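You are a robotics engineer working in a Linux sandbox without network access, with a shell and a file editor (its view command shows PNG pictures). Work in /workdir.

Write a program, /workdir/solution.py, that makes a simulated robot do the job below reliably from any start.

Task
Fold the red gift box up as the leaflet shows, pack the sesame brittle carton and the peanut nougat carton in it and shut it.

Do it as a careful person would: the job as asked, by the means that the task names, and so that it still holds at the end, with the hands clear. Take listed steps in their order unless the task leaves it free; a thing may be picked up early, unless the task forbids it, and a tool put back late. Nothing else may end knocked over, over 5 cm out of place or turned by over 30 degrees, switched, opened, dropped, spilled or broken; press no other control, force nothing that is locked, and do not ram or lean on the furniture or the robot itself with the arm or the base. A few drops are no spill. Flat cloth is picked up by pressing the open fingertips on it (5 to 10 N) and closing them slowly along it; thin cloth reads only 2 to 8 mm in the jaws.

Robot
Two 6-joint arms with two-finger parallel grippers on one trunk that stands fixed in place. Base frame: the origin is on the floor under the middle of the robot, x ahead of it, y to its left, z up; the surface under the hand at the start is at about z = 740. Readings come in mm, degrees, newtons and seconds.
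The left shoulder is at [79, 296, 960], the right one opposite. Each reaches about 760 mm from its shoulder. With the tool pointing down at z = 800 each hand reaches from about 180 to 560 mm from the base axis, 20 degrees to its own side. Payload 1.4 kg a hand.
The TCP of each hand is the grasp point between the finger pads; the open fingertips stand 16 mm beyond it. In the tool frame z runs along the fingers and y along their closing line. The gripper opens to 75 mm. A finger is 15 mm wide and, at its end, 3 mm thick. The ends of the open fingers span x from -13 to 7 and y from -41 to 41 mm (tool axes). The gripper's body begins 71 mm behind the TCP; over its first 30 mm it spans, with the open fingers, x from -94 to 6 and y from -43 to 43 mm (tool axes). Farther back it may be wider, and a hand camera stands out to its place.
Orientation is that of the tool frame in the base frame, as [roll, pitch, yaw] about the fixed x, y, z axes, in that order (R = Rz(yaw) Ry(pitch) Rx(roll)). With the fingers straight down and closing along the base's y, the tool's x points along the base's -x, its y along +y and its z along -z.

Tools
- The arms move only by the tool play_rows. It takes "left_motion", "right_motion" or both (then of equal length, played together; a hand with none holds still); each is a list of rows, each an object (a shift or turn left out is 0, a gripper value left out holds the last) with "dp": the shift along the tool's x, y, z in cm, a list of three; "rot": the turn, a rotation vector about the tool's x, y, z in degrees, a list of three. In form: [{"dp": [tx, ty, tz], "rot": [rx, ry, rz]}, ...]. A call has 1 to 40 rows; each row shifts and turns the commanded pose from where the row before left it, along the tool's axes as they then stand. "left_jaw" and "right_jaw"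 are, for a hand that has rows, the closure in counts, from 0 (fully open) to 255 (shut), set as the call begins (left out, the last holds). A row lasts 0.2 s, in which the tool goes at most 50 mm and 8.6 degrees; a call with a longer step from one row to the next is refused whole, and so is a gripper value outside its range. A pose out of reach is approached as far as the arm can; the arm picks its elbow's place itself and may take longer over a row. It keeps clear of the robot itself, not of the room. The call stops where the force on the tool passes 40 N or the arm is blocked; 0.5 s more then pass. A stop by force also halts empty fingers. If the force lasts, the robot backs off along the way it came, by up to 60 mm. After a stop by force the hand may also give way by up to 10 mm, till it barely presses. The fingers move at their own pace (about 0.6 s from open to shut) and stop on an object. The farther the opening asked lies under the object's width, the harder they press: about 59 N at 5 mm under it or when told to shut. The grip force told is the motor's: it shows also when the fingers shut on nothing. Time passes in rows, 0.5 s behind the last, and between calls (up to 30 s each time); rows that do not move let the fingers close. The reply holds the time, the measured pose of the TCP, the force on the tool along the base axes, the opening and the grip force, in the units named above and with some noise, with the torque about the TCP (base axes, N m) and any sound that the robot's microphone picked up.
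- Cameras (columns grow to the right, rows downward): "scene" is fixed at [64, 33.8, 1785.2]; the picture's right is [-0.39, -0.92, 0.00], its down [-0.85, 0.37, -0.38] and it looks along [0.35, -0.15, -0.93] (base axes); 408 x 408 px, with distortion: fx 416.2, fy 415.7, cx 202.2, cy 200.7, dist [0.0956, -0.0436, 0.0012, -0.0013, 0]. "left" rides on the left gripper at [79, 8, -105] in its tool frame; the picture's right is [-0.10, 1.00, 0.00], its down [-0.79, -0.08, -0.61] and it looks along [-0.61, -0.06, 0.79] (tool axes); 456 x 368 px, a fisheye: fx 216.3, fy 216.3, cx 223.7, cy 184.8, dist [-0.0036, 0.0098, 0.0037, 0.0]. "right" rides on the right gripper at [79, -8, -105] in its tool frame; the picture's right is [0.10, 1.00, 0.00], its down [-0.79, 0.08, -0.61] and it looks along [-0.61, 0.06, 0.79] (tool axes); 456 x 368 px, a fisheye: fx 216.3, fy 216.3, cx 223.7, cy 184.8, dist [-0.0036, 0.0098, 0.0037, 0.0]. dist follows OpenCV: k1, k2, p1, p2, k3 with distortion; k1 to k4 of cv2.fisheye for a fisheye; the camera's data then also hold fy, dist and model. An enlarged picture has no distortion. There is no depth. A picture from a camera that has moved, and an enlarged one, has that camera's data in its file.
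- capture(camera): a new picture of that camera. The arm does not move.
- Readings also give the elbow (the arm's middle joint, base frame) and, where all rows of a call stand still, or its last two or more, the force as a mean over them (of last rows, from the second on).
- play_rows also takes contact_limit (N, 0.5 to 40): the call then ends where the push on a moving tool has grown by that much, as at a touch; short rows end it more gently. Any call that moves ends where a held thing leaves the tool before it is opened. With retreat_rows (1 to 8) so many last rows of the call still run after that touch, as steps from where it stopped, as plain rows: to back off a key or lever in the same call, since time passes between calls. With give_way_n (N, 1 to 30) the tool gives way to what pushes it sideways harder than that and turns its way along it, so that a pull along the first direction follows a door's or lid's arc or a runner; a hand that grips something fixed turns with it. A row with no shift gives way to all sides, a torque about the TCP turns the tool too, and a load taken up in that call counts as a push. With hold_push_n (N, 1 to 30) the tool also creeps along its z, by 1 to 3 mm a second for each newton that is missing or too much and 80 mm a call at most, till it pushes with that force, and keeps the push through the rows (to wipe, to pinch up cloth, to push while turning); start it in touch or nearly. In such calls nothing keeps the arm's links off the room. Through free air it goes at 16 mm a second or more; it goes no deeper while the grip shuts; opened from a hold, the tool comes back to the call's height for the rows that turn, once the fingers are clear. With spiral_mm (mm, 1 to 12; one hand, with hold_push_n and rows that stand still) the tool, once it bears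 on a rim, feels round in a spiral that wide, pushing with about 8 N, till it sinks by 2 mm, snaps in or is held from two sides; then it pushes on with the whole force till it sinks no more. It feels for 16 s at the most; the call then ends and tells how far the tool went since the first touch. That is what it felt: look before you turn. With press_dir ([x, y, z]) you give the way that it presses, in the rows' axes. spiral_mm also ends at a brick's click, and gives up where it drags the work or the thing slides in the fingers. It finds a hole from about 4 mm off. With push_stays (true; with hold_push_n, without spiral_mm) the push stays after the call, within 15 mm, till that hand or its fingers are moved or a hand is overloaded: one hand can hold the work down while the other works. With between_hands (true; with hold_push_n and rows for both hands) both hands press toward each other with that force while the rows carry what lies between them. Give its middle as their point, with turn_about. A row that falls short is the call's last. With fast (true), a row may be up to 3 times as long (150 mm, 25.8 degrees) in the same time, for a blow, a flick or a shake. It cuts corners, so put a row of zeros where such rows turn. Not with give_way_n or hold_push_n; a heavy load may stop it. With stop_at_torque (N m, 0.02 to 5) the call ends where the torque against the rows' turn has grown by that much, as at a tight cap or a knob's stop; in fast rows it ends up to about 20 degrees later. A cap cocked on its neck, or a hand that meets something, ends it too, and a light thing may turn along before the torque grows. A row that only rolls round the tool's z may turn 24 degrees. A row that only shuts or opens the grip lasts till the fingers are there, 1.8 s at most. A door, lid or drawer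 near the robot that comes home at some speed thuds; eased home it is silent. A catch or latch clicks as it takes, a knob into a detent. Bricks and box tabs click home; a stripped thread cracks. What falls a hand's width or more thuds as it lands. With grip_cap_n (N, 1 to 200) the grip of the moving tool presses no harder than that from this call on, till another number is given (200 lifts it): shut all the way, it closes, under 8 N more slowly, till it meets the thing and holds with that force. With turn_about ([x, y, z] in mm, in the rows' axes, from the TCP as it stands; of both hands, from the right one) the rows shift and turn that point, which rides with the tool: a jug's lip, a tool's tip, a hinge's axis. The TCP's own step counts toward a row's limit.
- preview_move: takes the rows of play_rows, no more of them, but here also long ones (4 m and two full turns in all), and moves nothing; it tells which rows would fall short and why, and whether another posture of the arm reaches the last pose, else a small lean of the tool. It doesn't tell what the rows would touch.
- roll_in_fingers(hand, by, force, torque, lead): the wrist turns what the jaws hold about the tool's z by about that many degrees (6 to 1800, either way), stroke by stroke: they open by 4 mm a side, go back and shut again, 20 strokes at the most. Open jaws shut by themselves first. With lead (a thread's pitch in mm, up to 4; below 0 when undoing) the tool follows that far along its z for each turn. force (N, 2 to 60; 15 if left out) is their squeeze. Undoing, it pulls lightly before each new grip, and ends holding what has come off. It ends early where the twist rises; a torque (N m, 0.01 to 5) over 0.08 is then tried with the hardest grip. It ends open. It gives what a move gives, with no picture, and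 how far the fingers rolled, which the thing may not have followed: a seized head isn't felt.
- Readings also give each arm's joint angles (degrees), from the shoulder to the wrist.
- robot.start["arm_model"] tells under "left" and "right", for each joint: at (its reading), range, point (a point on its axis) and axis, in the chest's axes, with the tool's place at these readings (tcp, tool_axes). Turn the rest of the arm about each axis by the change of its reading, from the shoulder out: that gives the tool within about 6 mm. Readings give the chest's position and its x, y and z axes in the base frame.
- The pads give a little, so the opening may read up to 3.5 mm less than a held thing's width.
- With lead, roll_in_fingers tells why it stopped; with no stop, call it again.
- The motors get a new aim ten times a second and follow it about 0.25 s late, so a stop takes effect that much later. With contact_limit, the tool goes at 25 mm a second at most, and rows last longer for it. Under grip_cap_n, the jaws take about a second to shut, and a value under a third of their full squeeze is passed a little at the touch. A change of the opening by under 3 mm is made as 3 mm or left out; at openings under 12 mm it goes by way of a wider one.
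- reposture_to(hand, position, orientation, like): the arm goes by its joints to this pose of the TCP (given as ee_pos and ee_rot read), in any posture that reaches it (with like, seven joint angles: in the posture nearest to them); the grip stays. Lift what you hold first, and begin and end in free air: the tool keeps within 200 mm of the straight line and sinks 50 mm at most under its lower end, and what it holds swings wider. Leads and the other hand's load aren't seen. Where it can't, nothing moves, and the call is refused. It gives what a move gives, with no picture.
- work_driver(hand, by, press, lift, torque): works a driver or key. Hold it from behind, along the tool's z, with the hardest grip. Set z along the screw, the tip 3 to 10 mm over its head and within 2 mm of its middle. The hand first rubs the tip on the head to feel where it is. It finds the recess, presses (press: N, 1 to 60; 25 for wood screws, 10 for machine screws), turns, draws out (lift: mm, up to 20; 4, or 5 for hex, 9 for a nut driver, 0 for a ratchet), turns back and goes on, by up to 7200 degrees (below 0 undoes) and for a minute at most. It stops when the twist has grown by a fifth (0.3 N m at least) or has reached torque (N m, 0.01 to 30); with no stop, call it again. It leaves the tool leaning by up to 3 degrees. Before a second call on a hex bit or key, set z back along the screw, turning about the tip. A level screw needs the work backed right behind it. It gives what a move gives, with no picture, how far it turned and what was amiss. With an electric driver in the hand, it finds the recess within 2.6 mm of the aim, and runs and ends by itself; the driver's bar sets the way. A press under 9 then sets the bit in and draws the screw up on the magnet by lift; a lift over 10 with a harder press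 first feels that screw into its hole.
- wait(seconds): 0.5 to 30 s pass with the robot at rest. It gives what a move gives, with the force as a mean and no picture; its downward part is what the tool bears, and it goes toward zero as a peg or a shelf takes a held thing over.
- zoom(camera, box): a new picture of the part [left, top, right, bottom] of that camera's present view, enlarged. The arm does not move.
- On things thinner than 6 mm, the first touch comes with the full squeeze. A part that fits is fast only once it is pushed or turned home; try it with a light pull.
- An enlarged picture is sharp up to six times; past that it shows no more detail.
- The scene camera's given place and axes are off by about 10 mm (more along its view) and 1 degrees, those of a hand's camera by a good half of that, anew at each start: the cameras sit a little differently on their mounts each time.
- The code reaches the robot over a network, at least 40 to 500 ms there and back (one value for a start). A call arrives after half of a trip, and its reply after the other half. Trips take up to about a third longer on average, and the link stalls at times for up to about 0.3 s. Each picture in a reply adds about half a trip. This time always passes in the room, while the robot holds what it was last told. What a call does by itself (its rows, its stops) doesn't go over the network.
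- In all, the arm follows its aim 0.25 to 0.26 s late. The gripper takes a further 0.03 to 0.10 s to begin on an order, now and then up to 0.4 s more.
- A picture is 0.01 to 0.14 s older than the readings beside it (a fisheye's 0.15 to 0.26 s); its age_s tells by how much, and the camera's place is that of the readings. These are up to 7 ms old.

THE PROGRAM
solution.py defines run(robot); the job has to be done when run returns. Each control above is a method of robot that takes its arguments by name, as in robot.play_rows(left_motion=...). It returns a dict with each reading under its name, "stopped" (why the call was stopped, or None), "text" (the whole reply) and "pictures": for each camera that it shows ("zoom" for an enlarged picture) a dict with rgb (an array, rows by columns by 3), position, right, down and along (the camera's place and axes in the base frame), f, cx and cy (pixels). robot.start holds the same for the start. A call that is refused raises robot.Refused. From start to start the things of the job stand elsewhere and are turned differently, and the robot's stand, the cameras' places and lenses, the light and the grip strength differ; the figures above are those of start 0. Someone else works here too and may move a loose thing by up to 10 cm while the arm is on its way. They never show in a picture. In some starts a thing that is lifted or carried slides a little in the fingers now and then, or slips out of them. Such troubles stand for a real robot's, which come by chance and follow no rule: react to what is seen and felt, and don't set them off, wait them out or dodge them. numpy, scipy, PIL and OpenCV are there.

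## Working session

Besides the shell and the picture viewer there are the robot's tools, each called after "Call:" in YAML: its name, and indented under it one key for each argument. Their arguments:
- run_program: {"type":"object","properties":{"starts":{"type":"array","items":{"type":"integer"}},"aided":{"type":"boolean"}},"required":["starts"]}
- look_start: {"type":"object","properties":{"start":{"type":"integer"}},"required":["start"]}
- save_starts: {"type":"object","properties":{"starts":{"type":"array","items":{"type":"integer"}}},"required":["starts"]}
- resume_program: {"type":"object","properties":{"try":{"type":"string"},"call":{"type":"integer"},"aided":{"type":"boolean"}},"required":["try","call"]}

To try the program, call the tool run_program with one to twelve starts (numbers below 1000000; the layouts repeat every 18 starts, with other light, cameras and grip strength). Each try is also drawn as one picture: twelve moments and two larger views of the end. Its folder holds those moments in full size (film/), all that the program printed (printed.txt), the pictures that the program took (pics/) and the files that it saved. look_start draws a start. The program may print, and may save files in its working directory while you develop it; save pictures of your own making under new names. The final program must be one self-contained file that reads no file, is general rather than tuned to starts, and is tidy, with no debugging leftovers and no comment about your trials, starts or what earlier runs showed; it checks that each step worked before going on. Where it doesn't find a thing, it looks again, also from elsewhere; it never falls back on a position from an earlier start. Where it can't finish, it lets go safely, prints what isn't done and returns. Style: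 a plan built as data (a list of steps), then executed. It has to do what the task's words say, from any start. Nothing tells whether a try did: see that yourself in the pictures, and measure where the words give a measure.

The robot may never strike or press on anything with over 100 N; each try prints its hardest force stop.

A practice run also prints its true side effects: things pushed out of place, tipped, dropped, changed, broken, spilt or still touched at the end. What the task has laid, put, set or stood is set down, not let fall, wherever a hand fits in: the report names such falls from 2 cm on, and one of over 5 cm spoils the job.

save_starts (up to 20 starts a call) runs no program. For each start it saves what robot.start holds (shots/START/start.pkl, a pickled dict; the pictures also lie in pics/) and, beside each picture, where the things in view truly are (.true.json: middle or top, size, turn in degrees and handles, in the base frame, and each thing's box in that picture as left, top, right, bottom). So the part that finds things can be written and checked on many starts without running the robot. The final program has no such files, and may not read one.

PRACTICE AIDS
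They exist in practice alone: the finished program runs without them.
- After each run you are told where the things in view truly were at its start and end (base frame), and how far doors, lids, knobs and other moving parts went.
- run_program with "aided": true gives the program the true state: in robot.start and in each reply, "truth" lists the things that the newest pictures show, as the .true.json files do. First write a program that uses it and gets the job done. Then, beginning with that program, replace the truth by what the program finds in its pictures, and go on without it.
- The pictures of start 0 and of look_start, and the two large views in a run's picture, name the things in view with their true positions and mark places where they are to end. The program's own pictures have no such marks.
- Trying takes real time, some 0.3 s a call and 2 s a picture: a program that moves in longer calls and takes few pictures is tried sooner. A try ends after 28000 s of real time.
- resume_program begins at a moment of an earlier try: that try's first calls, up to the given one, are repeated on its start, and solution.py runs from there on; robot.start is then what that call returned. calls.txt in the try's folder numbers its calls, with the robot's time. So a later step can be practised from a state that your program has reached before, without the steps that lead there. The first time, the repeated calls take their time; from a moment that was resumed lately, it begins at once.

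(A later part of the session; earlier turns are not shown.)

```bash
cd /workdir; cat src/a_head.py src/b_blank.py src/c_view.py src/d_arm.py
```

```text
"""Folds the red gift box from its flat blank, packs the two cartons and shuts the lid.

Lengths are in mm and angles in degrees. The box frame has its origin in the middle of the box's floor,
on the table, with y toward the lid and z up.
"""
from collections import namedtuple
from functools import cached_property, partial
from itertools import combinations, product

import cv2
import numpy as np
from scipy.spatial.transform import Rotation

HANDS = ('left', 'right')
TABLE = 740.0
UP = np.array([0.0, 0.0, 1.0])


class Setback(Exception):
    """Something did not go as planned; the step may be tried again."""


def vec(*parts):
    return np.hstack(parts).astype(float)


def unit(v):
    return v / (np.linalg.norm(v, axis=-1, keepdims=True) + 1e-12)


def turn(axis, degrees):
    x, y, z = axis
    k = np.array([[0, -z, y], [z, 0, -x], [-y, x, 0]])
    a = np.radians(degrees)
    return np.eye(3) + np.sin(a) * k + (1 - np.cos(a)) * k @ k


def matrix(rotvec):
    return turn(unit(np.asarray(rotvec, float)), np.linalg.norm(rotvec))


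def rotvec(rot):
    return np.degrees(Rotation.from_matrix(rot).as_rotvec())


def wrap(angle, period=360):
    return (angle + period / 2) % period - period / 2


def cos(degrees):
    return np.cos(np.radians(degrees))


def sin(degrees):
    return np.sin(np.radians(degrees))


def tool(heading, lean_x=0.0, lean_y=0.0):
    """Fingers down with the camera toward heading, then the wrist leaned toward x and y."""
    return matrix([-lean_y, lean_x, 0]) @ turn(UP, heading) @ np.diag([1.0, -1.0, -1.0])


# ---------------------------------------------------------------- the blank

CARD = 1.6


def blank_panels():
    """name: (parent, point on its crease, axis of its crease, outline), on the flat blank."""
    def rect(x0, x1, y0, y1):
        return [(x0, y0), (x1, y0), (x1, y1), (x0, y1)]

    def mirrored(points, sx, sy=1):
        return [(sx * x, sy * y) for x, y in points]

    ear = [(76, 55.9), (121, 55.9), (124.9, 59.8), (124.9, 94), (100.4, 108.3), (76, 110)]
    wing = [(70, 113.2), (77, 114.2), (86, 118), (94.4, 124.2), (103, 133.2), (119.7, 157.5), (119.7, 194), (70, 211.8)]
    tuck = [(66, 216.4), (66, 247.5), (64.2, 255.6), (59.3, 262.8), (52.3, 267.6), (44, 269.3)]
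    inner = [(141, -51.2), (197, -48.2), (197, 48.2), (141, 51.2)]
    panels = {'floor': (None, None, None, rect(-78, 78, -53.5, 53.5)),
              'front': ('floor', (0, -53.5), (-1, 0), rect(-76, 76, -111.8, -53.5)),
              'back': ('floor', (0, 53.5), (1, 0), rect(-76, 76, 53.5, 111.6)),
              'lid': ('back', (0, 111.6), (1, 0), rect(-70.3, 70.3, 111.6, 216.4)),
              'tuck': ('lid', (0, 216.4), (1, 0), tuck + mirrored(tuck[::-1], -1))}
    for side, s in (('left', -1), ('right', 1)):
        axis = (0, -s)
        panels[side + ' outer'] = ('floor', (s * 78, 0), axis, mirrored(rect(78, 136.2, -54.3, 54.3), s))
        panels[side + ' top'] = (side + ' outer', (s * 136.2, 0), axis, mirrored(rect(136.2, 141, -51.3, 51.3), s))
        panels[side + ' inner'] = (side + ' top', (s * 141, 0), axis, mirrored(inner, s))
        panels[side + ' front ear'] = ('front', (s * 76, 0), axis, mirrored(ear, s, -1))
        panels[side + ' back ear'] = ('back', (s * 76, 0), axis, mirrored(ear, s))
        panels[side + ' wing'] = ('lid', (s * 70, 0), axis, mirrored(wing, s))
    return panels


def anticlockwise(points):
    p = np.array(points, float)
    q = np.roll(p, -1, 0)
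    return p if (p[:, 0] * q[:, 1] - p[:, 1] * q[:, 0]).sum() > 0 else p[::-1]


def within(outline, points):
    """Which points lie within a convex outline that runs anticlockwise."""
    side = np.roll(outline, -1, 0) - outline
    out = np.c_[side[:, 1], -side[:, 0]]
    return (points @ out.T - (outline * out).sum(1)).max(1) <= 0


PANELS = blank_panels()
NAMES = list(PANELS)
FOLDS = NAMES[1:]
FOLD_RANGES = np.array([{'lid': (-70, 100), 'ear': (-35, 110), 'outer': (-12, 94), 'top': (-8, 96)}.get(fold.split()[-1], (-12, 110))
                        for fold in FOLDS])
OUTLINES = [anticlockwise(PANELS[name][3]) for name in NAMES]


def carried_by():
    """1 where the panel (row) moves with the fold (column)."""
    table = np.zeros((len(NAMES), len(FOLDS)))
    for row, name in enumerate(NAMES):
        while name != 'floor':
            table[row, FOLDS.index(name)] = 1
            name = PANELS[name][0]
    return table


def edge_samples(gap=4.0):
    """Rows of panel number, place and direction along all straight edges of the blank."""
    rows = []
    for i, outline in enumerate(OUTLINES):
        for a, b in zip(outline, np.roll(outline, -1, 0)):
            length, d = np.linalg.norm(b - a), unit(b - a)
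            count = max(1, int((length - 3) / gap))
            for u in (np.arange(count) + 0.5) / count:
                p = a + d * (1.5 + u * (length - 3))
                notch = NAMES[i] == 'front' and p[1] < -111 and abs(p[0]) < 13
                tab = abs(p[0]) > 196 and 16 < abs(p[1]) < 41
                if not notch and not tab:
                    rows.append((i, *p, *d))
    return np.array(rows)


def ring(corners, gap=16.0):
    """An outline with points at most gap apart, so that it bends with a lens."""
    return np.vstack([np.linspace(a, b, int(np.linalg.norm(b - a) / gap) + 1, endpoint=False)
                      for a, b in zip(corners, np.roll(corners, -1, 0))])


CARRIED = carried_by()
EDGES = edge_samples()
RINGS = [ring(outline) for outline in OUTLINES]


class Shape:
    """The blank in the box frame with its creases at the given angles."""

    def __init__(self, angles):
        self.rot, self.shift, self.pivot, self.axis = [np.eye(3)], [np.zeros(3)], [], []
        for name, angle in zip(FOLDS, angles):
            parent, at, axis, _ = PANELS[name]
            rot, shift = self.rot[NAMES.index(parent)], self.shift[NAMES.index(parent)]
            at, axis = vec(at, CARD / 2), vec(axis, 0)
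            fold = turn(axis, angle)
            self.rot.append(rot @ fold)
            self.shift.append(shift + rot @ (at - fold @ at))
            self.pivot.append(shift + rot @ at)
            self.axis.append(rot @ axis)
        self.rot, self.shift, self.pivot, self.axis = map(np.array, (self.rot, self.shift, self.pivot, self.axis))

    def place(self, name, point):
        """Where a point of the flat blank has got to with its panel."""
        i = NAMES.index(name)
        return self.rot[i] @ vec(point) + self.shift[i]

    def normal(self, name):
        """The way that a panel's inner face looks."""
        return self.rot[NAMES.index(name)][:, 2]

    def rings(self):
        return [points @ rot[:, :2].T + shift + rot[:, 2] * CARD / 2
                for points, rot, shift in zip(RINGS, self.rot, self.shift)]

    def first_hit(self, origin, rays):
        """How far along each ray the nearest panel is (inf for none)."""
        best = np.full(len(rays), np.inf)
        for outline, rot, shift in zip(OUTLINES, self.rot, self.shift):
            o, d = (origin - shift) @ rot, rays @ rot
            far = (CARD / 2 - o[2]) / np.where(np.abs(d[:, 2]) < 1e-9, 1e-9, d[:, 2])
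            best = np.where(within(outline, o[:2] + far[:, None] * d[:, :2]) & (far > 0) & (far < best), far, best)
        return best


# ---------------------------------------------------------------- pictures

class View:
    """A picture with its lens and the camera's place and axes (right, down, along)."""

    def __init__(self, picture):
        self.rgb = picture['rgb']
        self.place = np.array(picture['position'], float)
        self.rot = matrix(rotvec(np.array([picture['right'], picture['down'], picture['along']], float).T))
        self.focal = np.array([picture['f'], picture.get('fy', picture['f'])])
        self.centre = np.array([picture['cx'], picture['cy']])
        self.fisheye = picture.get('model') == 'fisheye'
        self.dist = picture.get('dist')
        r, g, b = cv2.GaussianBlur(self.rgb.astype('f4'), (0, 0), 0.6).transpose(2, 0, 1)
        self.red = (r - np.maximum(g, b)) / (r + g + 12) - np.maximum(0, (g - b) / (r + 12) - 0.12)
        self.red_step = r - 1.17 * g
        dark = (np.maximum(r, np.maximum(g, b)) < 0.5 * np.percentile(r, 85)) & (self.red < 0.14)
        self.dark = cv2.dilate(cv2.morphologyEx(dark.astype('u1'), cv2.MORPH_OPEN, np.ones((3, 3))), np.ones((5, 5)))

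    @cached_property
    def colours(self):
        """Which pixels show the table, the box, each carton, other coloured things and glare."""
        rgb = cv2.GaussianBlur(self.rgb.astype('f4'), (0, 0), 0.7) + 1
        r, g, b = rgb.transpose(2, 0, 1)
        wood = (g > 0.72 * r) & (g < 1.06 * r) & (b > 0.55 * g) & (b < 0.92 * g) & (r > 70)
        r, g, b = (rgb / (np.median(rgb[wood], 0) if wood.any() else 150)).transpose(2, 0, 1)
        top, low = np.maximum(r, np.maximum(g, b)), np.minimum(r, np.minimum(g, b))
        return {'table': (top - low < 0.11 * top) & (top > 0.5) & (top < 1.25),
                'box': self.red > 0.18,
                'sesame brittle': (np.minimum(r, g) - b > 0.24 * top) & (np.abs(r - g) < 0.2 * top) & (top > 0.35),
                'peanut nougat': (g - r > 0.23 * top) & (b > 1.08 * g) & (b < 1.6 * g) & (b - r > 0.22),
                'other': ((g - np.maximum(r, b) > 0.1 * top) | (b > 1.7 * g) & (b - g > 0.25)) & (top > 0.35),
                'glare': top > 1.15}

    def evidence(self, thing):
        """1 where a pixel speaks for the thing, -1 where it speaks against it, 0 where the thing may be hidden."""
        colours = self.colours
        if thing == 'box':
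            rest = -1.0 * (~(colours['sesame brittle'] | colours['peanut nougat']) & (self.dark == 0))
        else:
            rest = np.where(colours['table'] | colours['box'] | colours['other'], -1, 0.4 * colours['glare'])
        return np.where(colours[thing], 1, rest).astype('f4')

    def covered(self, evidence, rings):
        """The sum of the evidence within the pictures of these outlines, and the number of pixels that it rests on."""
        mask = np.zeros(evidence.shape, 'u1')
        pixels = np.round(self.project(np.vstack(rings)) * 8).astype('i4')
        for outline in np.split(pixels, np.cumsum([len(points) for points in rings])[:-1]):
            cv2.fillPoly(mask, [outline], 1, shift=3)
        values = evidence[mask.view(bool)]
        return values.sum(), np.count_nonzero(values)

    def on_level(self, pixels, height):
        """The points of a level plane that these pixels show."""
        rays = self.rays(pixels)
        return self.place + rays * (height - self.place[2]) / np.minimum(rays[..., 2:], -0.05)

    def lens(self, x):
        """Pixels of points given in the camera's own axes."""
        k = self.dist
        if self.fisheye:
            r = np.hypot(x[..., 0], x[..., 1]) + 1e-9
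            t = np.arctan2(r, x[..., 2])
            u = x[..., :2] * (t * np.polyval([k[3], k[2], k[1], k[0], 1], np.minimum(t, 1.4) ** 2) / r)[..., None]
        else:
            u = x[..., :2] / np.maximum(x[..., 2:], 1e-3)
        return u * self.focal + self.centre

    def project(self, points):
        return self.lens((points - self.place) @ self.rot)

    def rays(self, pixels):
        want = (np.asarray(pixels, float) - self.centre) / self.focal
        u = want.copy()
        for _ in range(5):
            if self.fisheye:
                t = np.linalg.norm(u, axis=-1, keepdims=True) + 1e-9
                x = np.concatenate([u / t * np.sin(t), np.cos(t)], -1)
            else:
                x = np.concatenate([u, np.ones_like(u[..., :1])], -1)
            u = u + want - (self.lens(x) - self.centre) / self.focal
        return unit(x) @ self.rot.T

    def shows(self, pixels):
        height, width = self.rgb.shape[:2]
        framed = (pixels > 3).all(-1) & (pixels < [width - 4, height - 4]).all(-1)
        return framed & (np.linalg.norm(pixels - self.centre, axis=-1) < 228)


def sample(image, pixels):
    flat = pixels.reshape(-1, pixels.shape[-2], 2).astype('f4')
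    values = cv2.remap(image, flat[..., 0], flat[..., 1], cv2.INTER_LINEAR, borderMode=cv2.BORDER_REPLICATE)
    return values.reshape(pixels.shape[:-1] + image.shape[2:])


def outline_points(view, shape):
    """Points of the blank's edges that show against the background: place, panel, pixel and outward normal."""
    panel = EDGES[:, 0].astype(int)
    rot, shift = shape.rot[panel], shape.shift[panel]
    from_inside = np.einsum('ni,ni->n', view.place - shift, rot[:, :, 2]) > CARD / 2
    points = np.einsum('nij,nj->ni', rot, np.c_[EDGES[:, 1:3], from_inside * CARD]) + shift
    pixels = view.project(points)
    along = view.project(points + np.einsum('nij,nj->ni', rot[:, :, :2], EDGES[:, 3:5])) - pixels
    normals = unit(np.c_[-along[:, 1], along[:, 0]]) * np.where(from_inside, 1, -1)[:, None]
    keep = np.flatnonzero(view.shows(pixels) & ((points - view.place) @ view.rot[:, 2] > 5))
    for off in (1.5, 4, -2.5):
        if len(keep):
            hit = np.isfinite(shape.first_hit(view.place, view.rays(pixels[keep] + off * normals[keep])))
            keep = keep[hit == (off < 0)]
    if len(keep):
        keep = keep[sample(view.dark, pixels[keep]) == 0]
    weight = np.minimum(1, np.linalg.norm(along[keep], axis=1) * 4 / 3)
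    return points[keep], panel[keep], pixels[keep], normals[keep], weight


def find_edges(view, pixels, normals, reach):
    """How far along each normal, within its reach, the picture goes from red to not red (nan where it does not)."""
    span = np.ceil(reach.max()) + 3
    steps = np.arange(-span, span + 0.1, 0.5)
    at = pixels[:, None] + steps[None, :, None] * normals[:, None]
    red, level = np.clip(sample(view.red, at), 0.1, 0.3), sample(view.red_step, at)
    offs, at = steps[6:-6], at[:, 6:-6]
    fall = (level[:, 5:-7] - level[:, 7:-5]) / np.maximum(level[:, 1:-11], 8)
    good = red[:, :-12] + red[:, 2:-10] - red[:, 10:-2] - red[:, 12:] > 0.22
    good &= view.shows(at) & (sample(view.dark, at) == 0) & (np.abs(offs) <= reach[:, None])
    best = np.argmax(np.where(good, np.minimum(fall, 0.5) - 0.4 * np.abs(offs) / (reach[:, None] + 4), -9), 1)
    rows = np.arange(len(best))
    near = np.clip(best[:, None] + np.arange(-3, 4), 0, len(offs) - 1)
    weight = np.clip(fall[rows[:, None], near], 0, None) ** 2 + 1e-9
    return np.where(good[rows, best], (weight * offs[near]).sum(1) / weight.sum(1), np.nan)


def finger_end(view, outward):
    """The pixel of the dark finger's very end in an enlarged picture; outward is the way that it points."""
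    level = cv2.GaussianBlur(view.rgb[..., 0].astype('f4'), (0, 0), 1.0)
    dark = level < 0.6 * np.percentile(level, 3) + 0.4 * np.percentile(level, 45)
    count, labels, stats, _ = cv2.connectedComponentsWithStats(dark.astype('u1'))
    rooted = [i for i in range(1, count) if (labels[-1] == i).any() and not (labels[0] == i).any()]
    if not rooted:
        return None
    pixels = np.argwhere(labels == max(rooted, key=lambda i: stats[i, cv2.CC_STAT_AREA]))[:, ::-1]
    ahead = pixels @ outward
    end = pixels[ahead > ahead.max() - view.focal[0] / 120]
    end = end.mean(0) + (ahead.max() - (end @ outward).mean()) * outward
    radius = view.focal[0] / 12
    filled = (np.linalg.norm(pixels - end, axis=1) < radius).sum() / (np.pi * radius ** 2)
    return end if 0.12 < filled < 0.24 else None


# ---------------------------------------------------------------- the arms

TIP = np.array([1.0, 0.0, 16.0])                            # end of the shut fingers, in the tool frame
STIFFNESS = np.radians([80, 80, 80, 10, 10, 10]) * 1000     # N mm for each degree that a joint trails
STICTION = np.array([0.28, 0.85, 0.45, 0.52, 0.57, 0.42])   # degrees by which a moving joint trails
BACKLASH = np.array([0.18, 0.05, 0.03, 0.08, 0.06, 0.04])
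SAG = np.array([0.0, 0.054, 0.138, 0.2, 0.6, 0.0]) / 1000   # degrees unseen by the motor, for each N mm
HAND_CORNERS = np.array([(85, 0, -121), (-80, 30, -70), (-80, -30, -70), (-44, 0, -170)])
BODY_FRONT, BODY_HEIGHTS = 178, (765, 885)                  # the robot's trunk, with room to spare
# What a start changes: joint offsets, shift and tilt of the arm's base, shift and tilt of the camera.
ARM_ERROR = vec(np.zeros(9), -0.15, -0.9, np.zeros(7))
ARM_SPREAD = vec(1, 1, 1, 4, 1.5, 2.5, [15] * 3, 0.3, 0.3, 0.1, [8] * 3, [0.6] * 3)


class Arm:
    """One arm's kinematics, as its motors read them and as they truly are."""
    JOINTS = [0, 1, 3, 4, 5, 6]

    def __init__(self, model, chest, axes):
        axes = np.array(axes, float).T
        self.zero = np.array(model['at'])[self.JOINTS]
        self.limits = np.array(model['range'])[self.JOINTS] + [1.0, -1.0]
        self.points = np.array(model['point'])[self.JOINTS] @ axes.T + chest
        self.axes = unit(np.array(model['axis'])[self.JOINTS] @ axes.T)
        self.tcp = axes @ model['tcp'] + chest
        self.tcp_rot = matrix(rotvec(axes @ np.array(model['tool_axes']).T))
        self.error = ARM_ERROR.copy()

    def chain(self, q):
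        """The tool's place and axes, and a point and the axis of each joint."""
        rot, shift, points, axes = np.eye(3), np.zeros(3), [], []
        for axis, point, angle in zip(self.axes, self.points, q - self.zero):
            points.append(rot @ point + shift)
            axes.append(rot @ axis)
            step = turn(axis, angle)
            rot, shift = rot @ step, shift + rot @ (point - step @ point)
        return rot @ self.tcp + shift, rot @ self.tcp_rot, np.array(points), np.array(axes)

    def sag(self, q):
        p, rot, points, axes = self.chain(q)
        masses = [((points[1] + points[2]) / 2, 1.3, 2), ((points[2] + points[3]) / 2, 1.0, 3), (points[4], 0.45, 4),
                  (points[5], 0.4, 5), (p + rot @ vec(-22, 0, -111), 0.85, 6)]
        torque = np.zeros(6)
        for centre, mass, joints in masses:
            torque[:joints] -= 9.81 * mass * np.cross(axes[:joints], centre - points[:joints])[:, 2]
        return SAG * torque

    def base(self):
        rot = matrix(self.error[9:12])
        return rot, self.points[0] - rot @ self.points[0] + self.error[6:9]

    def true_chain(self, q, lead=0.0):
        """Like chain, but in truth, for readings q of joints that last moved the way of lead."""
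        p, rot, points, axes = self.chain(q + self.error[:6] + self.sag(q) - BACKLASH * lead)
        tilt, shift = self.base()
        return tilt @ p + shift, tilt @ rot, points @ tilt.T + shift, axes @ tilt.T

    def solve(self, p, rot, point, q):
        """The readings, searched from q, at which a point of the tool truly is at p and the tool has these axes.

        Also returns whether the pose is reached; at a joint's limit the axes may be a little off.
        """
        tilt, shift = self.base()
        p, rot, bias = tilt.T @ (p - shift), tilt.T @ rot, self.error[:6] + self.sag(q)
        for lever in [200] * 25 + [15] * 10:
            at, now, points, axes = self.chain(q + bias)
            at = at + now @ point
            miss = vec(p - at, lever * np.radians(rotvec(rot @ now.T)))
            jac = np.vstack([np.cross(axes, at - points).T, lever * axes.T])
            free = np.ones(6, bool)
            for _ in range(2):
                step = np.linalg.solve((jac * free).T @ (jac * free) + lever / 8 * np.eye(6), (jac * free).T @ miss)
                free &= np.where(step > 0, q < self.limits[:, 1], q > self.limits[:, 0])
            q = np.clip(q + np.degrees(step * min(1, 0.4 / (np.abs(step).max() + 1e-9))), *self.limits.T)
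            if np.abs(miss).max() < 0.05:
                break
        reached = np.linalg.norm(miss[:3]) < 2 and np.degrees(np.linalg.norm(miss[3:]) / lever) < 12
        return np.clip(q + bias - self.error[:6] - self.sag(q), *self.limits.T), reached

    def room(self, q):
        """Degrees to the nearest joint limit."""
        return np.minimum(q - self.limits[:, 0], self.limits[:, 1] - q).min()

    def clears_body(self, q):
        p, rot, _, _ = self.chain(q)
        x, _, z = (p + HAND_CORNERS @ rot.T).T
        return not ((x < BODY_FRONT) & (z > BODY_HEIGHTS[0]) & (z < BODY_HEIGHTS[1])).any()
```

```bash
cd /workdir; cat src/e_belief.py src/f_rig.py
```

```text
# ---------------------------------------------------------------- what the pictures have shown so far

class Belief:
    """A Kalman filter over the errors of the arms and cameras, the box's place and the angle of each crease."""
    ARM = {'left': slice(0, 18), 'right': slice(18, 36)}
    BOX, ANGLES, BLANK = slice(36, 39), slice(39, None), slice(36, None)

    def __init__(self, arms):
        self.arms = arms
        self.mean = vec(ARM_ERROR, ARM_ERROR, np.zeros(3 + len(FOLDS)))
        self.cov = np.diag(vec(ARM_SPREAD, ARM_SPREAD, 50, 50, 20, [0.3] * len(FOLDS)) ** 2)
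        self.free = np.ones(len(FOLDS), bool)
        for hand in HANDS:
            arms[hand].error = self.mean[self.ARM[hand]]

    @property
    def pose(self):
        return self.mean[self.BOX].copy()

    @property
    def origin(self):
        return vec(self.mean[self.BOX][:2], TABLE)

    @property
    def yaw(self):
        return self.mean[self.BOX][2]

    @property
    def shape(self):
        return Shape(self.mean[self.ANGLES])

    def angle(self, fold):
        return self.mean[self.ANGLES][FOLDS.index(fold)]

    def to_box(self, point):
        return (point - self.origin) @ turn(UP, self.yaw)

    def assume(self, fold, angle, spread):
        """Forgets a crease's angle and takes this one."""
        i = self.ANGLES.start + FOLDS.index(fold)
        self.cov[i, :] = self.cov[:, i] = 0
        self.mean[i], self.cov[i, i] = angle, spread ** 2

    def fix(self, angles):
        """These creases can no longer leave these angles."""
        for fold, angle in angles.items():
            self.assume(fold, angle, 0.5)
            self.free[FOLDS.index(fold)] = False

    def loosen(self, mm):
        """The box may have slid by about so much, and the creases that are bent may have crept."""
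        bent = self.free & (np.abs(self.mean[self.ANGLES]) > 3)
        self.cov[self.BLANK, self.BLANK] += np.diag(vec(mm, mm, mm / 2.5, 1.2 * bent)) ** 2

    def camera(self, shot):
        """A shot's camera in the room: place, axes, and how these shift and turn with the state."""
        jac = np.zeros((6, len(self.mean)))
        arm = self.arms[shot.camera]
        p, rot, points, axes = arm.true_chain(shot.q, shot.lead)
        given = rot @ shot.mount[1]
        place = p + rot @ shot.mount[0] + given @ arm.error[12:15]
        part = jac[:, self.ARM[shot.camera]]
        part[:3, :6], part[3:, :6] = np.radians(np.cross(axes, place - points)).T, axes.T
        part[:3, 6:9] = part[3:, 9:12] = np.eye(3)
        part[:3, 9:12] = np.radians(np.cross(np.eye(3), place - points[0])).T
        part[:3, 12:15] = part[3:, 15:18] = given
        return place, given @ matrix(arm.error[15:18]), jac

    def put_in_room(self, shots):
        for shot in shots:
            shot.place, shot.rot, _ = self.camera(shot)

    def set_view(self, shot, local=np.zeros(6)):
        """Puts the shot's camera into the box frame and tells how it moves there with the state."""
        place, rot, jac = self.camera(shot)
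        jac[:2, self.BOX.start:self.BOX.start + 2] = -np.eye(2)
        jac[:, self.BOX.start + 2] = -vec(np.radians(np.cross(UP, place - self.origin)), UP)
        back = turn(UP, -self.yaw)
        shot.place, shot.rot = self.to_box(place) + local[:3], matrix(local[3:]) @ back @ rot
        return np.vstack([back @ jac[:3], back @ jac[3:]])

    def fit(self, shot):
        """Lays the blank's outline on the picture's and learns from it; returns the share of it that matched."""
        size = len(self.mean)
        before = vec(self.mean, np.zeros(6))
        prior = np.diag(vec(np.zeros(size), [shot.play] * 3, [shot.play / 4] * 3) ** 2)
        prior[:size, :size] = self.cov
        firmness = np.linalg.inv(prior)
        state, share = before.copy(), 0.0
        for widen in (3, 2.5, 1.8, 1.2, 0.7, 0.4, 0.2, 0.1):
            moves = np.c_[self.set_view(shot, state[size:]), np.eye(6)]
            shape = self.shape
            points, panel, pixels, normals, weight = outline_points(shot, shape)
            if len(points) < 10:
                share = 0.0
                break
            pull = np.stack([((shot.project(points + 0.1 * e) - pixels) * normals).sum(1) * 10 for e in np.eye(3)], 1)
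            jac = -np.c_[pull, np.radians(np.cross(points - shot.place, pull))] @ moves
            swing = np.cross(shape.axis[None], points[:, None] - shape.pivot[None])
            jac[:, self.ANGLES.start:size] = np.radians(np.einsum('nkj,nj->nk', swing, pull)) * CARRIED[panel]
            reach = np.minimum(widen * np.sqrt(((jac @ prior) * jac).sum(1)), 12 * widen) + 2.5
            miss = find_edges(shot, pixels, normals, reach)
            found = np.isfinite(miss)
            miss, step = np.where(found, miss, 0), np.zeros(len(state))
            for scale in (2, 3, 4, 5, 5):
                trust = found * weight / ((1 + ((miss - jac @ step) * scale / reach) ** 2) * (0.6 + reach / 6)) ** 2
                gained = firmness + jac.T @ (jac * trust[:, None])
                step = np.linalg.solve(gained, jac.T @ (trust * miss) - firmness @ (state - before))
            state += step
            self.mean[:] = state[:size]
            share = np.mean(found & (np.abs(miss - jac @ step) < 1))
        if share < 0.45:
            self.mean[:] = before[:size]
            self.set_view(shot)
        else:
            self.set_view(shot, state[size:])
            self.cov = np.linalg.inv(gained)[:size, :size]
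        return share

    def finger_ray(self, shot, point):
        """The way from a hand's camera to a point of its tool, in the camera's axes."""
        error = self.arms[shot.camera].error
        return unit(((point - shot.mount[0]) @ shot.mount[1] - error[12:15]) @ matrix(error[15:18]))

    def learn_finger(self, shot, point, pixel):
        """Learns from where a known point of the tool shows in its own camera."""
        columns = np.arange(12, 18) + self.ARM[shot.camera].start
        before = self.mean.copy()
        for _ in range(3):
            expected = shot.lens(self.finger_ray(shot, point))
            jac = np.zeros((2, len(self.mean)))
            for i in columns:
                self.mean[i] += 0.01
                jac[:, i] = (shot.lens(self.finger_ray(shot, point)) - expected) / 0.01
                self.mean[i] -= 0.01
            gain = self.cov @ jac.T @ np.linalg.inv(jac @ self.cov @ jac.T + (shot.focal[0] / 800) ** 2 * np.eye(2))
            self.mean[:] = before + gain @ (pixel - expected + jac @ (self.mean - before))
        self.cov -= gain @ jac @ self.cov


# ---------------------------------------------------------------- moving and looking

FINGER_END = np.array([6.0, 2.0, 15.5])      # as the hand's camera sees it; y counts from the finger's inner face


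def aim(at, heading, lean=(0, 0), force=(0, 0, 0), point=TIP):
    """A waypoint: the tool's point is at this place and pushes with this force, the tool standing as tool() says."""
    return vec(at, heading, lean, force, point)


def aim_axes(at, rot, force=(0, 0, 0), point=TIP):
    """Like aim, for a tool whose axes are given."""
    back = -rot[:, 2]
    lean = unit(back[:2]) * np.degrees(np.arccos(np.clip(back[2], -1, 1)))
    upright = matrix([lean[1], -lean[0], 0]) @ rot
    return aim(at, np.degrees(np.arctan2(upright[1, 0], upright[0, 0])), lean, force, point)


def lowest(heading, lean=(0, 0), opening=0.0):
    """The point of the fingers' ends that comes down on the table first."""
    down = np.clip(-tool(heading, *lean)[2] * 20, -1, 1)
    return TIP + [5 * down[0], (2 + opening / 2) * down[1], 0]


def shifted(waypoint, x=0.0, y=0.0, z=0.0):
    return waypoint + vec(x, y, z, np.zeros(9))


def pushing(waypoint, force):
    return vec(waypoint[:6], force, waypoint[9:])


def backed_off(waypoint, mm):
    """The waypoint drawn back along the fingers, with no push."""
    return pushing(shifted(waypoint, *-mm * tool(*waypoint[3:6])[:, 2]), np.zeros(3))


def in_room(hand, waypoint, frame):
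    """A waypoint written for the right hand in a frame [x, y, yaw] on the table; the left takes its mirror image."""
    if hand == 'left':
        waypoint = waypoint * [-1, 1, 1, -1, -1, 1, -1, 1, 1, 1, -1, 1] + 180 * np.eye(12)[3]
    spin = turn(UP, frame[2])
    at, heading, lean, force, point = np.split(waypoint, [3, 4, 6, 9])
    return aim(spin @ at + vec(frame[:2], TABLE), heading + frame[2], spin[:2, :2] @ lean, spin @ force, point)


def as_rows(shift, spin, parts):
    """A shift and a turn of the tool as so many rows."""
    return [{'dp': (shift @ matrix(spin * k / parts) / (10 * parts)).tolist(), 'rot': (spin / parts).tolist()} for k in range(parts)]


class Rig:
    """The robot, moved along waypoints of its fingertips' true places."""

    def __init__(self, robot):
        self.robot, self.reading = robot, robot.start
        chest, axes = np.array(self.reading['chest position']), self.reading['chest axes']
        self.arms = {hand: Arm(self.reading['arm_model'][hand], chest, axes) for hand in HANDS}
        self.belief = Belief(self.arms)
        self.sent, self.planned, self.force, self.lead, self.mount = {}, {}, {}, {}, {}
        self.clicks = 0             # how many have been heard
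        self.astray = set()         # hands that the robot may aim elsewhere than they were sent
        self.unsure_fingers = {(hand, side): [] for hand in HANDS for side in (-1, 1)}      # where each has shown
        for hand in HANDS:
            self.take_over(hand)
            view, (p, rot) = View(self.reading['pictures'][hand]), self.sent[hand]
            self.mount[hand] = (view.place - p) @ rot, rot.T @ view.rot

    def call(self, control, **arguments):
        reply = getattr(self.robot, control)(**arguments)
        self.clicks += reply.get('text', '').count('click')
        if 'clock' in reply:
            self.reading = reply
        return reply

    def joints(self, hand):
        return np.array(self.reading[hand + '_joint angles'])[Arm.JOINTS]

    def take_over(self, hand):
        """Goes on from where the hand is read to be."""
        rot = Rotation.from_euler('xyz', self.reading[hand + '_ee_rot'], degrees=True).as_matrix()
        self.sent[hand] = np.array(self.reading[hand + '_ee_pos'], float), rot
        self.planned[hand], self.force[hand], self.lead[hand] = self.joints(hand), np.zeros(3), np.zeros(6)

    def start_afresh(self, hand):
        """Makes the robot's aim for a hand and ours the same again, which a move that falls short puts apart."""
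        self.take_over(hand)
        try:
            self.call('reposture_to', hand=hand, position=self.reading[hand + '_ee_pos'],
                      orientation=self.reading[hand + '_ee_rot'], like=self.reading[hand + '_joint angles'])
            self.astray.discard(hand)
        except self.robot.Refused as refusal:
            print(f'the {hand} hand was not set afresh ({refusal})')

    def opening(self, hand):
        return self.reading[hand + '_opening']

    def felt(self, hand, point=TIP):
        """Where a point of the tool truly is in the box frame, mirrored for the left hand as its waypoints are."""
        side = 1 if hand == 'right' else -1
        p, rot, _, _ = self.arms[hand].true_chain(self.joints(hand), self.lead[hand])
        return self.belief.to_box(p + rot @ (point * [1, side, 1])) * [side, 1, 1]

    def off(self, hand, waypoint):
        """How far, on the level, the hand truly is from a waypoint in the box frame."""
        return (self.felt(hand, waypoint[9:]) - waypoint[:3]) * [1, 1, 0]

    def natural(self, hand, at):
        """The heading at which this hand's wrist is not rolled."""
        x, y = self.arms[hand].points[0][:2] - at[:2]
        return np.degrees(np.arctan2(y, x)) % 360

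    def present(self, hand, point=TIP):
        """The waypoint, in the room, that the hand was last sent to."""
        p, rot, _, _ = self.arms[hand].true_chain(self.planned[hand])
        return aim_axes(p + rot @ point, rot, self.force[hand], point)

    def posture(self, hand, waypoint, near=None):
        near = vec(30, 30, 90, 50, 90, 0) if near is None else near
        return self.arms[hand].solve(waypoint[:3], tool(*waypoint[3:6]), waypoint[9:], near)

    def reaches(self, hand, waypoints):
        arm, postures = self.arms[hand], (self.posture(hand, waypoint) for waypoint in waypoints)
        return all(reached and arm.room(q) > 4 and arm.clears_body(q) for q, reached in postures)

    def step(self, hand, waypoint, roughly):
        """The shift and turn that bring the hand to a waypoint, allowing for its soft and sticking joints."""
        arm = self.arms[hand]
        q, reached = self.posture(hand, waypoint, self.planned[hand])
        if not reached and not roughly:
            raise Setback(f'the {hand} hand cannot reach {np.round(waypoint[:6])}')
        self.lead[hand] = np.clip(self.lead[hand] + (q - self.planned[hand]) / 0.1, -1, 1)
        self.planned[hand], self.force[hand] = q, waypoint[6:9]
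        p, rot, points, axes = arm.chain(q)
        torque = np.cross(axes, p + rot @ waypoint[9:] - points) @ waypoint[6:9]
        q = q + torque / STIFFNESS + (STICTION + BACKLASH) * self.lead[hand]
        p, rot, _, _ = arm.chain(np.clip(q, *arm.limits.T))
        (last_p, last_rot), self.sent[hand] = self.sent[hand], (p, rot)
        return (p - last_p) @ last_rot, rotvec(last_rot.T @ rot)

    def move(self, paths, speed=120, rest=0, jaws=None, roughly=False, may_slide=False, **options):
        """Moves each hand of paths through its waypoints (in the room), the hands keeping step.

        With roughly, poses that the joints do not allow are approached as nearly as they do.
        With may_slide, the move goes on to its last waypoints if the card comes out of the fingers.
        """
        plans = {hand: [self.present(hand, path[0][9:])] + [w.copy() for w in path] for hand, path in paths.items()}
        stages = max(map(len, plans.values()))
        for hand, plan in plans.items():
            plan += [plan[-1]] * (stages - len(plan))
            for w in plan:
                w[3] = self.natural(hand, w) + wrap(w[3] - self.natural(hand, w))
        kept = [dict(d) for d in (self.sent, self.planned, self.force, self.lead)]
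        rows = {hand: [] for hand in plans}
        try:
            for k in range(1, stages):
                changes = [np.split(plan[k] - plan[k - 1], [3, 6, 9]) for plan in plans.values()]
                count = max(max(np.linalg.norm(shift) * 5 / speed, 1,
                                np.linalg.norm(spin) / min(5, speed / 8) + np.linalg.norm(force) / 2)
                            for shift, spin, force, _ in changes)
                for t in np.linspace(0, 1, int(np.ceil(count)) + 1)[1:]:
                    steps = [self.step(hand, plan[k - 1] + t * (plan[k] - plan[k - 1]), roughly) for hand, plan in plans.items()]
                    parts = 1 + int(max(max(np.linalg.norm(shift) / 48, np.linalg.norm(spin) / 8.4) for shift, spin in steps))
                    for hand, (shift, spin) in zip(plans, steps):
                        rows[hand] += as_rows(shift, spin, parts)
        except Setback:
            self.sent, self.planned, self.force, self.lead = kept
            raise
        for hand, opening in (jaws or {}).items():
            options[hand + '_jaw'] = int(round(255 * (1 - opening / 75)))
        total = len(next(iter(rows.values()))) + rest
        for first in range(0, total, 40):
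            motions = {hand + '_motion': (r + [{}] * rest)[first:first + 40] for hand, r in rows.items()}
            try:
                reply = self.call('play_rows', **motions, **options)
            except self.robot.Refused as refusal:
                reply = {'stopped': f'refused: {refusal}'}
            if reply['stopped'] or 'out of reach' in reply['text']:
                for hand in HANDS:
                    self.take_over(hand) if reply['stopped'] else self.start_afresh(hand)
                self.astray.update(HANDS)
                if may_slide and 'left the tool' in (reply['stopped'] or ''):
                    return self.move({hand: path[-1:] for hand, path in paths.items()}, speed, rest, **options)
                raise Setback(f'a move fell short ({reply["stopped"] or "out of reach"})')

    def go(self, paths, frame=None, **options):
        """Like move, with waypoints as in_room takes them; the frame is the box's unless given."""
        frame = self.belief.pose if frame is None else frame
        self.move({hand: [in_room(hand, w, frame) for w in path] for hand, path in paths.items()}, **options)

    def jaws(self, openings, **options):
        self.move({hand: [self.present(hand)] for hand in openings}, jaws=openings, rest=4, **options)

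    def shot(self, camera, box=None):
        """A new picture, or an enlarged part of one, with what is needed to place its camera."""
        if box is None:
            shot = View(self.call('capture', camera=camera)['pictures'][camera])
        else:
            shot = View(self.call('zoom', camera=camera, box=[int(v) for v in box])['pictures']['zoom'])
        shot.camera, shot.mount = camera, self.mount[camera]
        shot.q, shot.lead = self.joints(camera), self.lead[camera]
        shot.play = 0.5 + 0.15 * np.linalg.norm(self.force[camera])
        return shot

    def learn_fingers(self, whole):
        """Finds the ends of the open fingers in a shot's camera, and learns from each once two pictures agree on it."""
        for (hand, side), seen in list(self.unsure_fingers.items()):
            if hand != whole.camera:
                continue
            point = (FINGER_END + [0, 37.5, 0]) * [1, side, 1]
            middle = whole.lens(self.belief.finger_ray(whole, point))
            close = self.shot(hand, vec(middle - [38, 34], middle + [38, 34]))
            ends = [close.lens(self.belief.finger_ray(close, point + [ahead, 0, 0])) for ahead in (0, 1)]
            pixel = finger_end(close, unit(ends[1] - ends[0]))
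            if pixel is None or np.linalg.norm(pixel - ends[0]) > close.focal[0] / 7:
                continue
            ray = close.rays(pixel) @ close.rot
            if any(np.linalg.norm(ray - earlier) < 0.004 for earlier in seen):
                self.belief.learn_finger(close, point, pixel)
                del self.unsure_fingers[hand, side]
            seen.append(ray)
```

```bash
cd /workdir; cat src/g_find.py src/h_pose.py
```

```text
# ---------------------------------------------------------------- finding things

CARTON = np.array([112.0, 40.0, 18.0])
CARTONS = ('sesame brittle', 'peanut nougat')


def climb(score, start, steps, rounds):
    """The best value near start, and where it is, found in ever shorter steps along each variable."""
    best, at, steps = score(start), start, vec(steps)
    for _ in range(rounds):
        for _ in range(8):
            before = best
            for step in np.diag(steps)[steps > 0]:
                for trial in (at + step, at - step):
                    value = score(trial)
                    if value > best:
                        best, at = value, trial
                        break
            if best == before:
                break
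        steps = steps / 2
    return best, at


def placed(rings, pose):
    rot, shift = turn(UP, pose[2]), vec(pose[:2], TABLE)
    return [points @ rot.T + shift for points in rings]


class Silhouette:
    """How well outlines, put at a pose [x, y, yaw] on the table, cover a thing's colour in some shots."""

    def __init__(self, shots, thing):
        self.shots = [(shot, shot.evidence(thing)) for shot in shots]

    def sums(self, rings, pose):
        rings = placed(rings, pose)
        return np.sum([shot.covered(evidence, rings) for shot, evidence in self.shots], 0)

    def score(self, rings, pose):
        return self.sums(rings, pose)[0]

    def best_pose(self, rings, poses, keep, steps):
        """Climbs from the best few of these poses."""
        poses = sorted(poses, key=lambda pose: -self.score(rings, pose))[:keep]
        return max((climb(lambda pose: self.score(rings, pose), vec(pose), steps, 4) for pose in poses),
                   key=lambda found: found[0])


def seek_box(shots, shape, around, reach, yaws):
    """The pose, within reach of a place and near one of the yaws, at which this shape covers the most red."""
    offsets = np.linspace(-reach, reach, 5)
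    poses = [(around[0] + x, around[1] + y, yaw) for x in offsets for y in offsets for yaw in yaws]
    return Silhouette(shots, 'box').best_pose(shape.rings(), poses, 6, (reach / 5, reach / 5, 8))[1]


def match_box(belief, shots, drift):
    """Brings the believed box onto the red in these shots; returns the share of its outline that then fits."""
    belief.put_in_room(shots)
    silhouette = Silhouette(shots, 'box')
    expected = belief.mean[belief.BLANK].copy()
    spread = vec(drift, drift, drift / 2.5, np.sqrt(np.diag(belief.cov)[belief.ANGLES]))
    doubtful = np.flatnonzero(spread[3:] > 4) + 3

    def score(state):
        surprise = np.log1p(((state - expected) / spread) ** 2).sum()
        surprise += 5 * np.abs(state[3:] - np.clip(state[3:], *FOLD_RANGES.T)).sum()
        return silhouette.score(Shape(state[3:]).rings(), state[:3]) - 40 * surprise

    steps = np.zeros(len(expected))
    steps[:3], steps[doubtful] = (6, 6, 3), 8
    state = climb(score, expected, steps, 2)[1]
    for i in doubtful:
        trials = [vec(state[:i], angle, state[i + 1:]) for angle in range(*FOLD_RANGES[i - 3], 8)]
        state = max([state] + trials, key=score)
    for pair in combinations(np.flatnonzero(spread[3:] > 15), 2):
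        if CARRIED[pair[1] + 1, pair[0]]:
            trials = np.tile(state, (100, 1))
            trials[:, np.add(pair, 3)] = list(product(*(np.linspace(*FOLD_RANGES[i], 10) for i in pair)))
            state = max((climb(score, trial, steps * (spread > 15), 2) for trial in [state] + sorted(trials, key=score)[-3:]),
                        key=lambda found: found[0])[1]
    belief.mean[belief.BLANK] = climb(score, state, steps, 4)[1]
    belief.loosen(max(drift, np.linalg.norm(belief.pose - expected[:3]) / 3))
    return np.mean([belief.fit(shot) for shot in shots])


class Table:
    """A map of the table top: where it is, where it is free, and from where to where it is clear ahead."""
    CELL = 4.0
    CORNER = np.array([40.0, -400.0])

    def __init__(self, shots):
        cells = np.moveaxis(np.indices((185, 235)), 0, -1)
        points = np.dstack([self.CORNER + cells * self.CELL, np.full(cells.shape[:2], TABLE)])
        bare, other = np.zeros((2, *cells.shape[:2]), 'u1')
        for shot in shots:
            pixels, colours = shot.project(points), shot.colours
            bare |= shot.shows(pixels) & sample((colours['table'] | colours['box']).astype('u1'), pixels)
            other |= shot.shows(pixels) & sample(colours['other'].astype('u1'), pixels)
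        bare = cv2.morphologyEx(cv2.morphologyEx(bare, cv2.MORPH_OPEN, np.ones((3, 3))), cv2.MORPH_CLOSE, np.ones((3, 3)))
        self.top = cv2.morphologyEx(bare, cv2.MORPH_CLOSE, np.ones((19, 19)))
        self.free = bare & (1 - other)
        x, ahead = points[:, 0, 0], np.abs(points[0, :, 1]) < 140
        self.front = np.median(x[np.argmax(self.top[:, ahead], 0)])
        blocked = (bare[:, ahead] == 0) & (x > self.front + 330)[:, None] | (x == x[-1])[:, None]
        self.back = np.percentile(x[np.argmax(blocked, 0)], 65)

    def read(self, layer, points):
        """A layer's values at these points of the room; 0 off the map."""
        cells = np.round((points[..., :2] - self.CORNER) / self.CELL).astype(int)
        nearest = np.clip(cells, 0, np.subtract(layer.shape, 1))
        return layer[nearest[..., 0], nearest[..., 1]] * (cells == nearest).all(-1)

    def layer(self, rings):
        """The cells within these outlines."""
        layer = np.zeros_like(self.free)
        for points in rings:
            cells = (points[:, :2] - self.CORNER) / self.CELL
            cv2.fillPoly(layer, [np.round(cells[:, ::-1] * 8).astype('i4')], 1, shift=3)
        return layer

    def clearance(self, taken):
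        """How far each cell is from the nearest one that is taken."""
        return cv2.distanceTransform((taken == 0).astype('u1'), cv2.DIST_L2, 5) * self.CELL


def cuboid(size):
    """The outlines of the top and the sides of a block that stands on the table."""
    foot = np.array([[1, 1, 0], [-1, 1, 0], [-1, -1, 0], [1, -1, 0]]) * size / 2
    top = foot + size * UP
    return [ring(top, 40)] + [ring(np.array([foot[i - 1], foot[i], top[i], top[i - 1]]), 40) for i in range(4)]


def seek_carton(shots, name, table):
    """The pose [x, y, yaw] of a carton and its size as it lies, or None."""
    poses = []
    for shot in shots:
        mask = cv2.morphologyEx(shot.colours[name].astype('u1'), cv2.MORPH_CLOSE, np.ones((3, 3)))
        _, labels, stats, _ = cv2.connectedComponentsWithStats(cv2.erode(mask, np.ones((3, 3))))
        for label in np.argsort(-stats[1:, cv2.CC_STAT_AREA])[:6] + 1:
            points = shot.on_level(np.argwhere(labels == label)[:, ::-1], TABLE + 14)[:, :2]
            if len(points) > 40 and table.read(table.top, points).mean() > 0.7:
                along = np.linalg.eigh(np.cov(points.T))[1][:, 1]
                poses.append(vec(points.mean(0), np.degrees(np.arctan2(along[1], along[0]))))
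    if not poses:
        return None
    silhouette = Silhouette(shots, name)
    flat, on_edge = CARTON, CARTON[[0, 2, 1]]
    score, pose = silhouette.best_pose(cuboid(flat), poses, 3, (8, 8, 8))
    other_score, other_pose = silhouette.best_pose(cuboid(on_edge), [pose], 1, (8, 8, 8))
    pose, size = (other_pose, on_edge) if other_score > 1.05 * score else (pose, flat)
    score, pixels = silhouette.sums(cuboid(size), pose)
    return (pose, size) if score > max(0.45 * pixels, 150) else None


# ---------------------------------------------------------------- where the hands go
# All in the box frame and written for the right hand; the left hand takes the mirror image.

WATCH = aim((150, -40, 150), -20, (35, -12))
OTHER_WATCH = aim((170, -70, 190), -60, (10, -15))
SURVEY = [aim((200, -40, 210), -90), aim((190, 10, 190), -65, (10, -18))]
CLOSE_VIEWS = [aim((40, -40, 150), -70), aim((60, -60, 110), -10, (20, 0)),
               aim((10, -50, 110), -120, (5, -20)), aim((30, 0, 100), -50, (25, -20))]
BESIDE_LID = aim((170, 100, 100), -80, (25, -20))
ASIDE = aim((260, -50, 190), -70, (10, -5))

FINGER_BACK = ring(np.array([(6.5, -62), (6.5, 16), (-4, 16), (-14, 2), (-30, -18), (-48, -34), (-65, -43), (-90, -50)]), 2)
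FINGER_THICKNESS = np.interp(-FINGER_BACK[:, 1], [-16, 0, 15, 35, 55, 70], [3, 5.5, 8, 15, 23, 24])


def folded(**angles):
    """The blank with these creases, on both sides alike, at these angles and the others flat."""
    return Shape([angles.get(fold.split(' ', 1)[-1].replace(' ', '_'), 0) for fold in FOLDS])


def keyed(keys, at):
    """The row of a table at this value of its first column."""
    keys = np.array(keys, float)
    return np.array([np.interp(at, keys[:, 0], column) for column in keys.T[1:]])


def touching(shape, name, waypoint, opening=0.0, sides=(-1, 1)):
    """The waypoint, shifted square to a panel till the fingers just touch the panel's outer face."""
    fingers = np.vstack([np.c_[FINGER_BACK[:, 0], side * (opening / 2 + thick), FINGER_BACK[:, 1]]
                         for side in sides for thick in (0 * FINGER_THICKNESS, FINGER_THICKNESS)])
    i = NAMES.index(name)
    points = ((fingers - waypoint[9:]) @ tool(*waypoint[3:6]).T + waypoint[:3] - shape.shift[i]) @ shape.rot[i]
    over = within(OUTLINES[i], points[:, :2])
    return shifted(waypoint, *-shape.normal(name) * points[over, 2].max()) if over.any() else waypoint


def pinching(shape, name, at, bearing, force=(0, 0, 0), point=TIP):
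    """The fingers either side of a panel at a point of it, coming from this bearing on the flat blank."""
    rot = shape.rot[NAMES.index(name)] @ turn(UP, bearing) @ np.array([[0, 0, -1], [-1, 0, 0], [0, 1, 0]])
    return aim_axes(shape.place(name, (*at, CARD / 2)), rot, force, point)


def pinning(at, heading, lean):
    """Both open fingertips on the flat card, the hand leaning toward its camera."""
    lean = lean * vec(cos(heading), sin(heading))
    return aim(vec(at, 1), heading, lean, point=lowest(heading, lean))


ON_LID = pinning((48, 165), -35, 30)
ON_SIDE_WALL = pinning((178, -5), 0, 32)


def spanning(finger, out, heading, lean, opening, tilt=0.0, force=0.0, share=1.0):
    """One fingertip on the card at a place and the other toward out, the hand tipped over the first by tilt.

    The first finger takes this share of the force.
    """
    lean = lean * vec(cos(heading), sin(heading))
    point = lowest(heading, lean)
    point[1] = (opening / 2 + 2) * (1 - 2 * share) * np.sign(tool(heading)[:, 1] @ out)
    rot = turn(np.cross(out, UP), tilt - 2) @ tool(heading, *lean)
    return aim_axes(finger + share * CARD * UP + (opening + 4) * (1 - share) * out, rot, -force * UP, point)


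def lid_lift(back, lid, wing, force=0.0):
    """The pinch on the wing by which the lid and the back wall are raised; it swivels as they rise."""
    shape = folded(back=back, lid=lid, wing=wing)
    bearing = np.interp(back, [0, 15, 30, 45, 60, 75], [-15, -12, 0, 15, 32, 48])
    return pinching(shape, 'right wing', (98, 166), bearing, force * shape.normal('back'), vec(0, 0, 8))


def lid_push(back):
    """The same pinch, keeping the lid about upright while the back wall leans into the box."""
    return lid_lift(back, np.interp(back, [70, 146, 163], [87, 103, 116]) - back, np.interp(back, [75, 109], [42, 17]))


def front_push(angle):
    shape = folded(front=angle)
    return aim(shape.place('front', (30, -99.5, -2)), 0, (10, -25), np.interp(angle, [30, 100], [1, 3]) * shape.normal('front'))


EAR_WAYS = {   # the ear's angle, the hand's heading and lean, and the angle to which the ear's wall gives
    'front': [(-10, -120, 30, 0, 88), (45, -105, 33, -8, 90), (90, -55, 33, -16, 87), (125, -28, 20, -8, 82),
              (160, -20, 5, -2, 78)],
    'back': [(-25, -108, 50, -24, 88), (55, -106, 48, -27, 88), (95, -88, 34, -37, 86), (125, -88, 10, -42, 80),
             (165, -88, -2, -42, 77)]}


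def ear_push(wall, angle):
    heading, lean_x, lean_y, upright = keyed(EAR_WAYS[wall], angle)
    shape, name = folded(**{wall: upright, wall + '_ear': angle}), f'right {wall} ear'
    way = 1 if wall == 'front' else -1
    force = np.interp(angle, [0, 90], [0.3, 1.2]) * vec(-sin(angle), way * cos(angle), 0)
    return touching(shape, name, aim(shape.place(name, (114.5, -way * 73.5, -4)), heading, (lean_x, lean_y), force))


def ear_pinch(back, ear, force=(0, 0, 0)):
    return pinching(folded(back=back, back_ear=ear), 'right back ear', (106, 86.5), 62, force)


def wall_pinch(y=-53.8, z=37.0, tilt=0.0):
    """The pinch on the front wall; tilt lifts the box's far side."""
    rot, pivot = turn((0, 1, 0), tilt), vec(78, 0, 0)
    return aim_axes(pivot + rot @ (vec(46, y, z) - pivot) + UP * tilt / 4, rot @ tool(0, 33, 0))


def side_push(outer, rest, force):
    """The shut fingers under the side wall; rest is the bend of its other two creases together."""
    shape = folded(outer=outer, top=rest / 2, inner=rest / 2)
    lean = keyed([(8, 47, -18), (45, 40, -18), (90, 20, -20)], outer)
    start = aim(shape.place('right inner', (178, -18, -4)), -90, lean, force * shape.normal('right inner'))
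    return touching(shape, 'right inner', start)


def side_roll(angle, outer=90.0, force=0.0):
    """The inner one of the open fingers behind the inner wall, which stands at this angle to the floor."""
    shape = folded(outer=outer, top=(angle - outer) / 2, inner=(angle - outer) / 2)
    lean = np.interp(angle, [45, 90, 150, 180, 220, 270], [30, 25, 20, 15, 11, 0]), -20
    start = aim(shape.place('right inner', (181, -20, -3)), -90, lean, force * shape.normal('right inner'), TIP + [0, 26.5, 0])
    return touching(shape, 'right inner', start, 50, (1,))


def side_squeeze(x=75.6, z=20.0, force=0.0):
    """The fingers astride the doubled side wall."""
    return aim((x, -20, z), -90, (0, -14), (0, 0, -force))


def wing_pinch(lid, wing, force=0.0):
    return pinching(folded(back=89.5, lid=lid, wing=wing), 'right wing', (101, 178), 24, (0, 0, -force))


def tuck_pinch(lid, tuck, force=0.0):
    return pinching(folded(back=89.5, lid=lid, tuck=tuck), 'tuck', (42, 244), 25, (0, 0, -force))


def lid_corner(lid, out=0.0, off=0.0, up=0.0, force=(0, 0, 0)):
    """One finger behind the lid and the other, 50 mm ahead of it, on the wing."""
    shape = folded(back=89.5, lid=lid)
    rot = turn((1, 0, 0), np.interp(lid, [-15, 10, 50], [12, 15, 40])) @ tool(-135, 20, 20)
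    start = aim_axes(shape.place('lid', (68.5, 175.6, 33)), rot, force, vec(6, -25, 16))
    return shifted(touching(shape, 'lid', start, 50, (1,)), *vec(out, 0, 0) + shape.rot[NAMES.index('lid')] @ vec(0, up, -off))


def ridge_span(tuck):
    """The opening of fingers that hold lid and tuck 32 mm either side of their crease."""
    return 64 * cos(tuck / 2) + CARD * sin(tuck / 2)


def ridge_grip(lid, tuck, lean=None, force=0.0):
    """The fingers astride the crease between lid and tuck."""
    rot = turn((1, 0, 0), lid + tuck / 2 - 90 if lean is None else lean) @ tool(0, 8, 0)
    at = folded(back=89.5, lid=lid, tuck=tuck).place('tuck', (25, 248.4, 0))
    return aim_axes(at, rot, (0, 0, -force), vec(5, ridge_span(tuck) / 2, 16))


def lid_press(lid, opening, force=0.0):
    """The rear one of the open fingers on the lid."""
    at = folded(back=89.5, lid=lid).place('lid', (15, 184.4, 0))
    return aim(at, 0, (8, 0), (0, 0, -force), vec(5, -opening / 2, 16))
```

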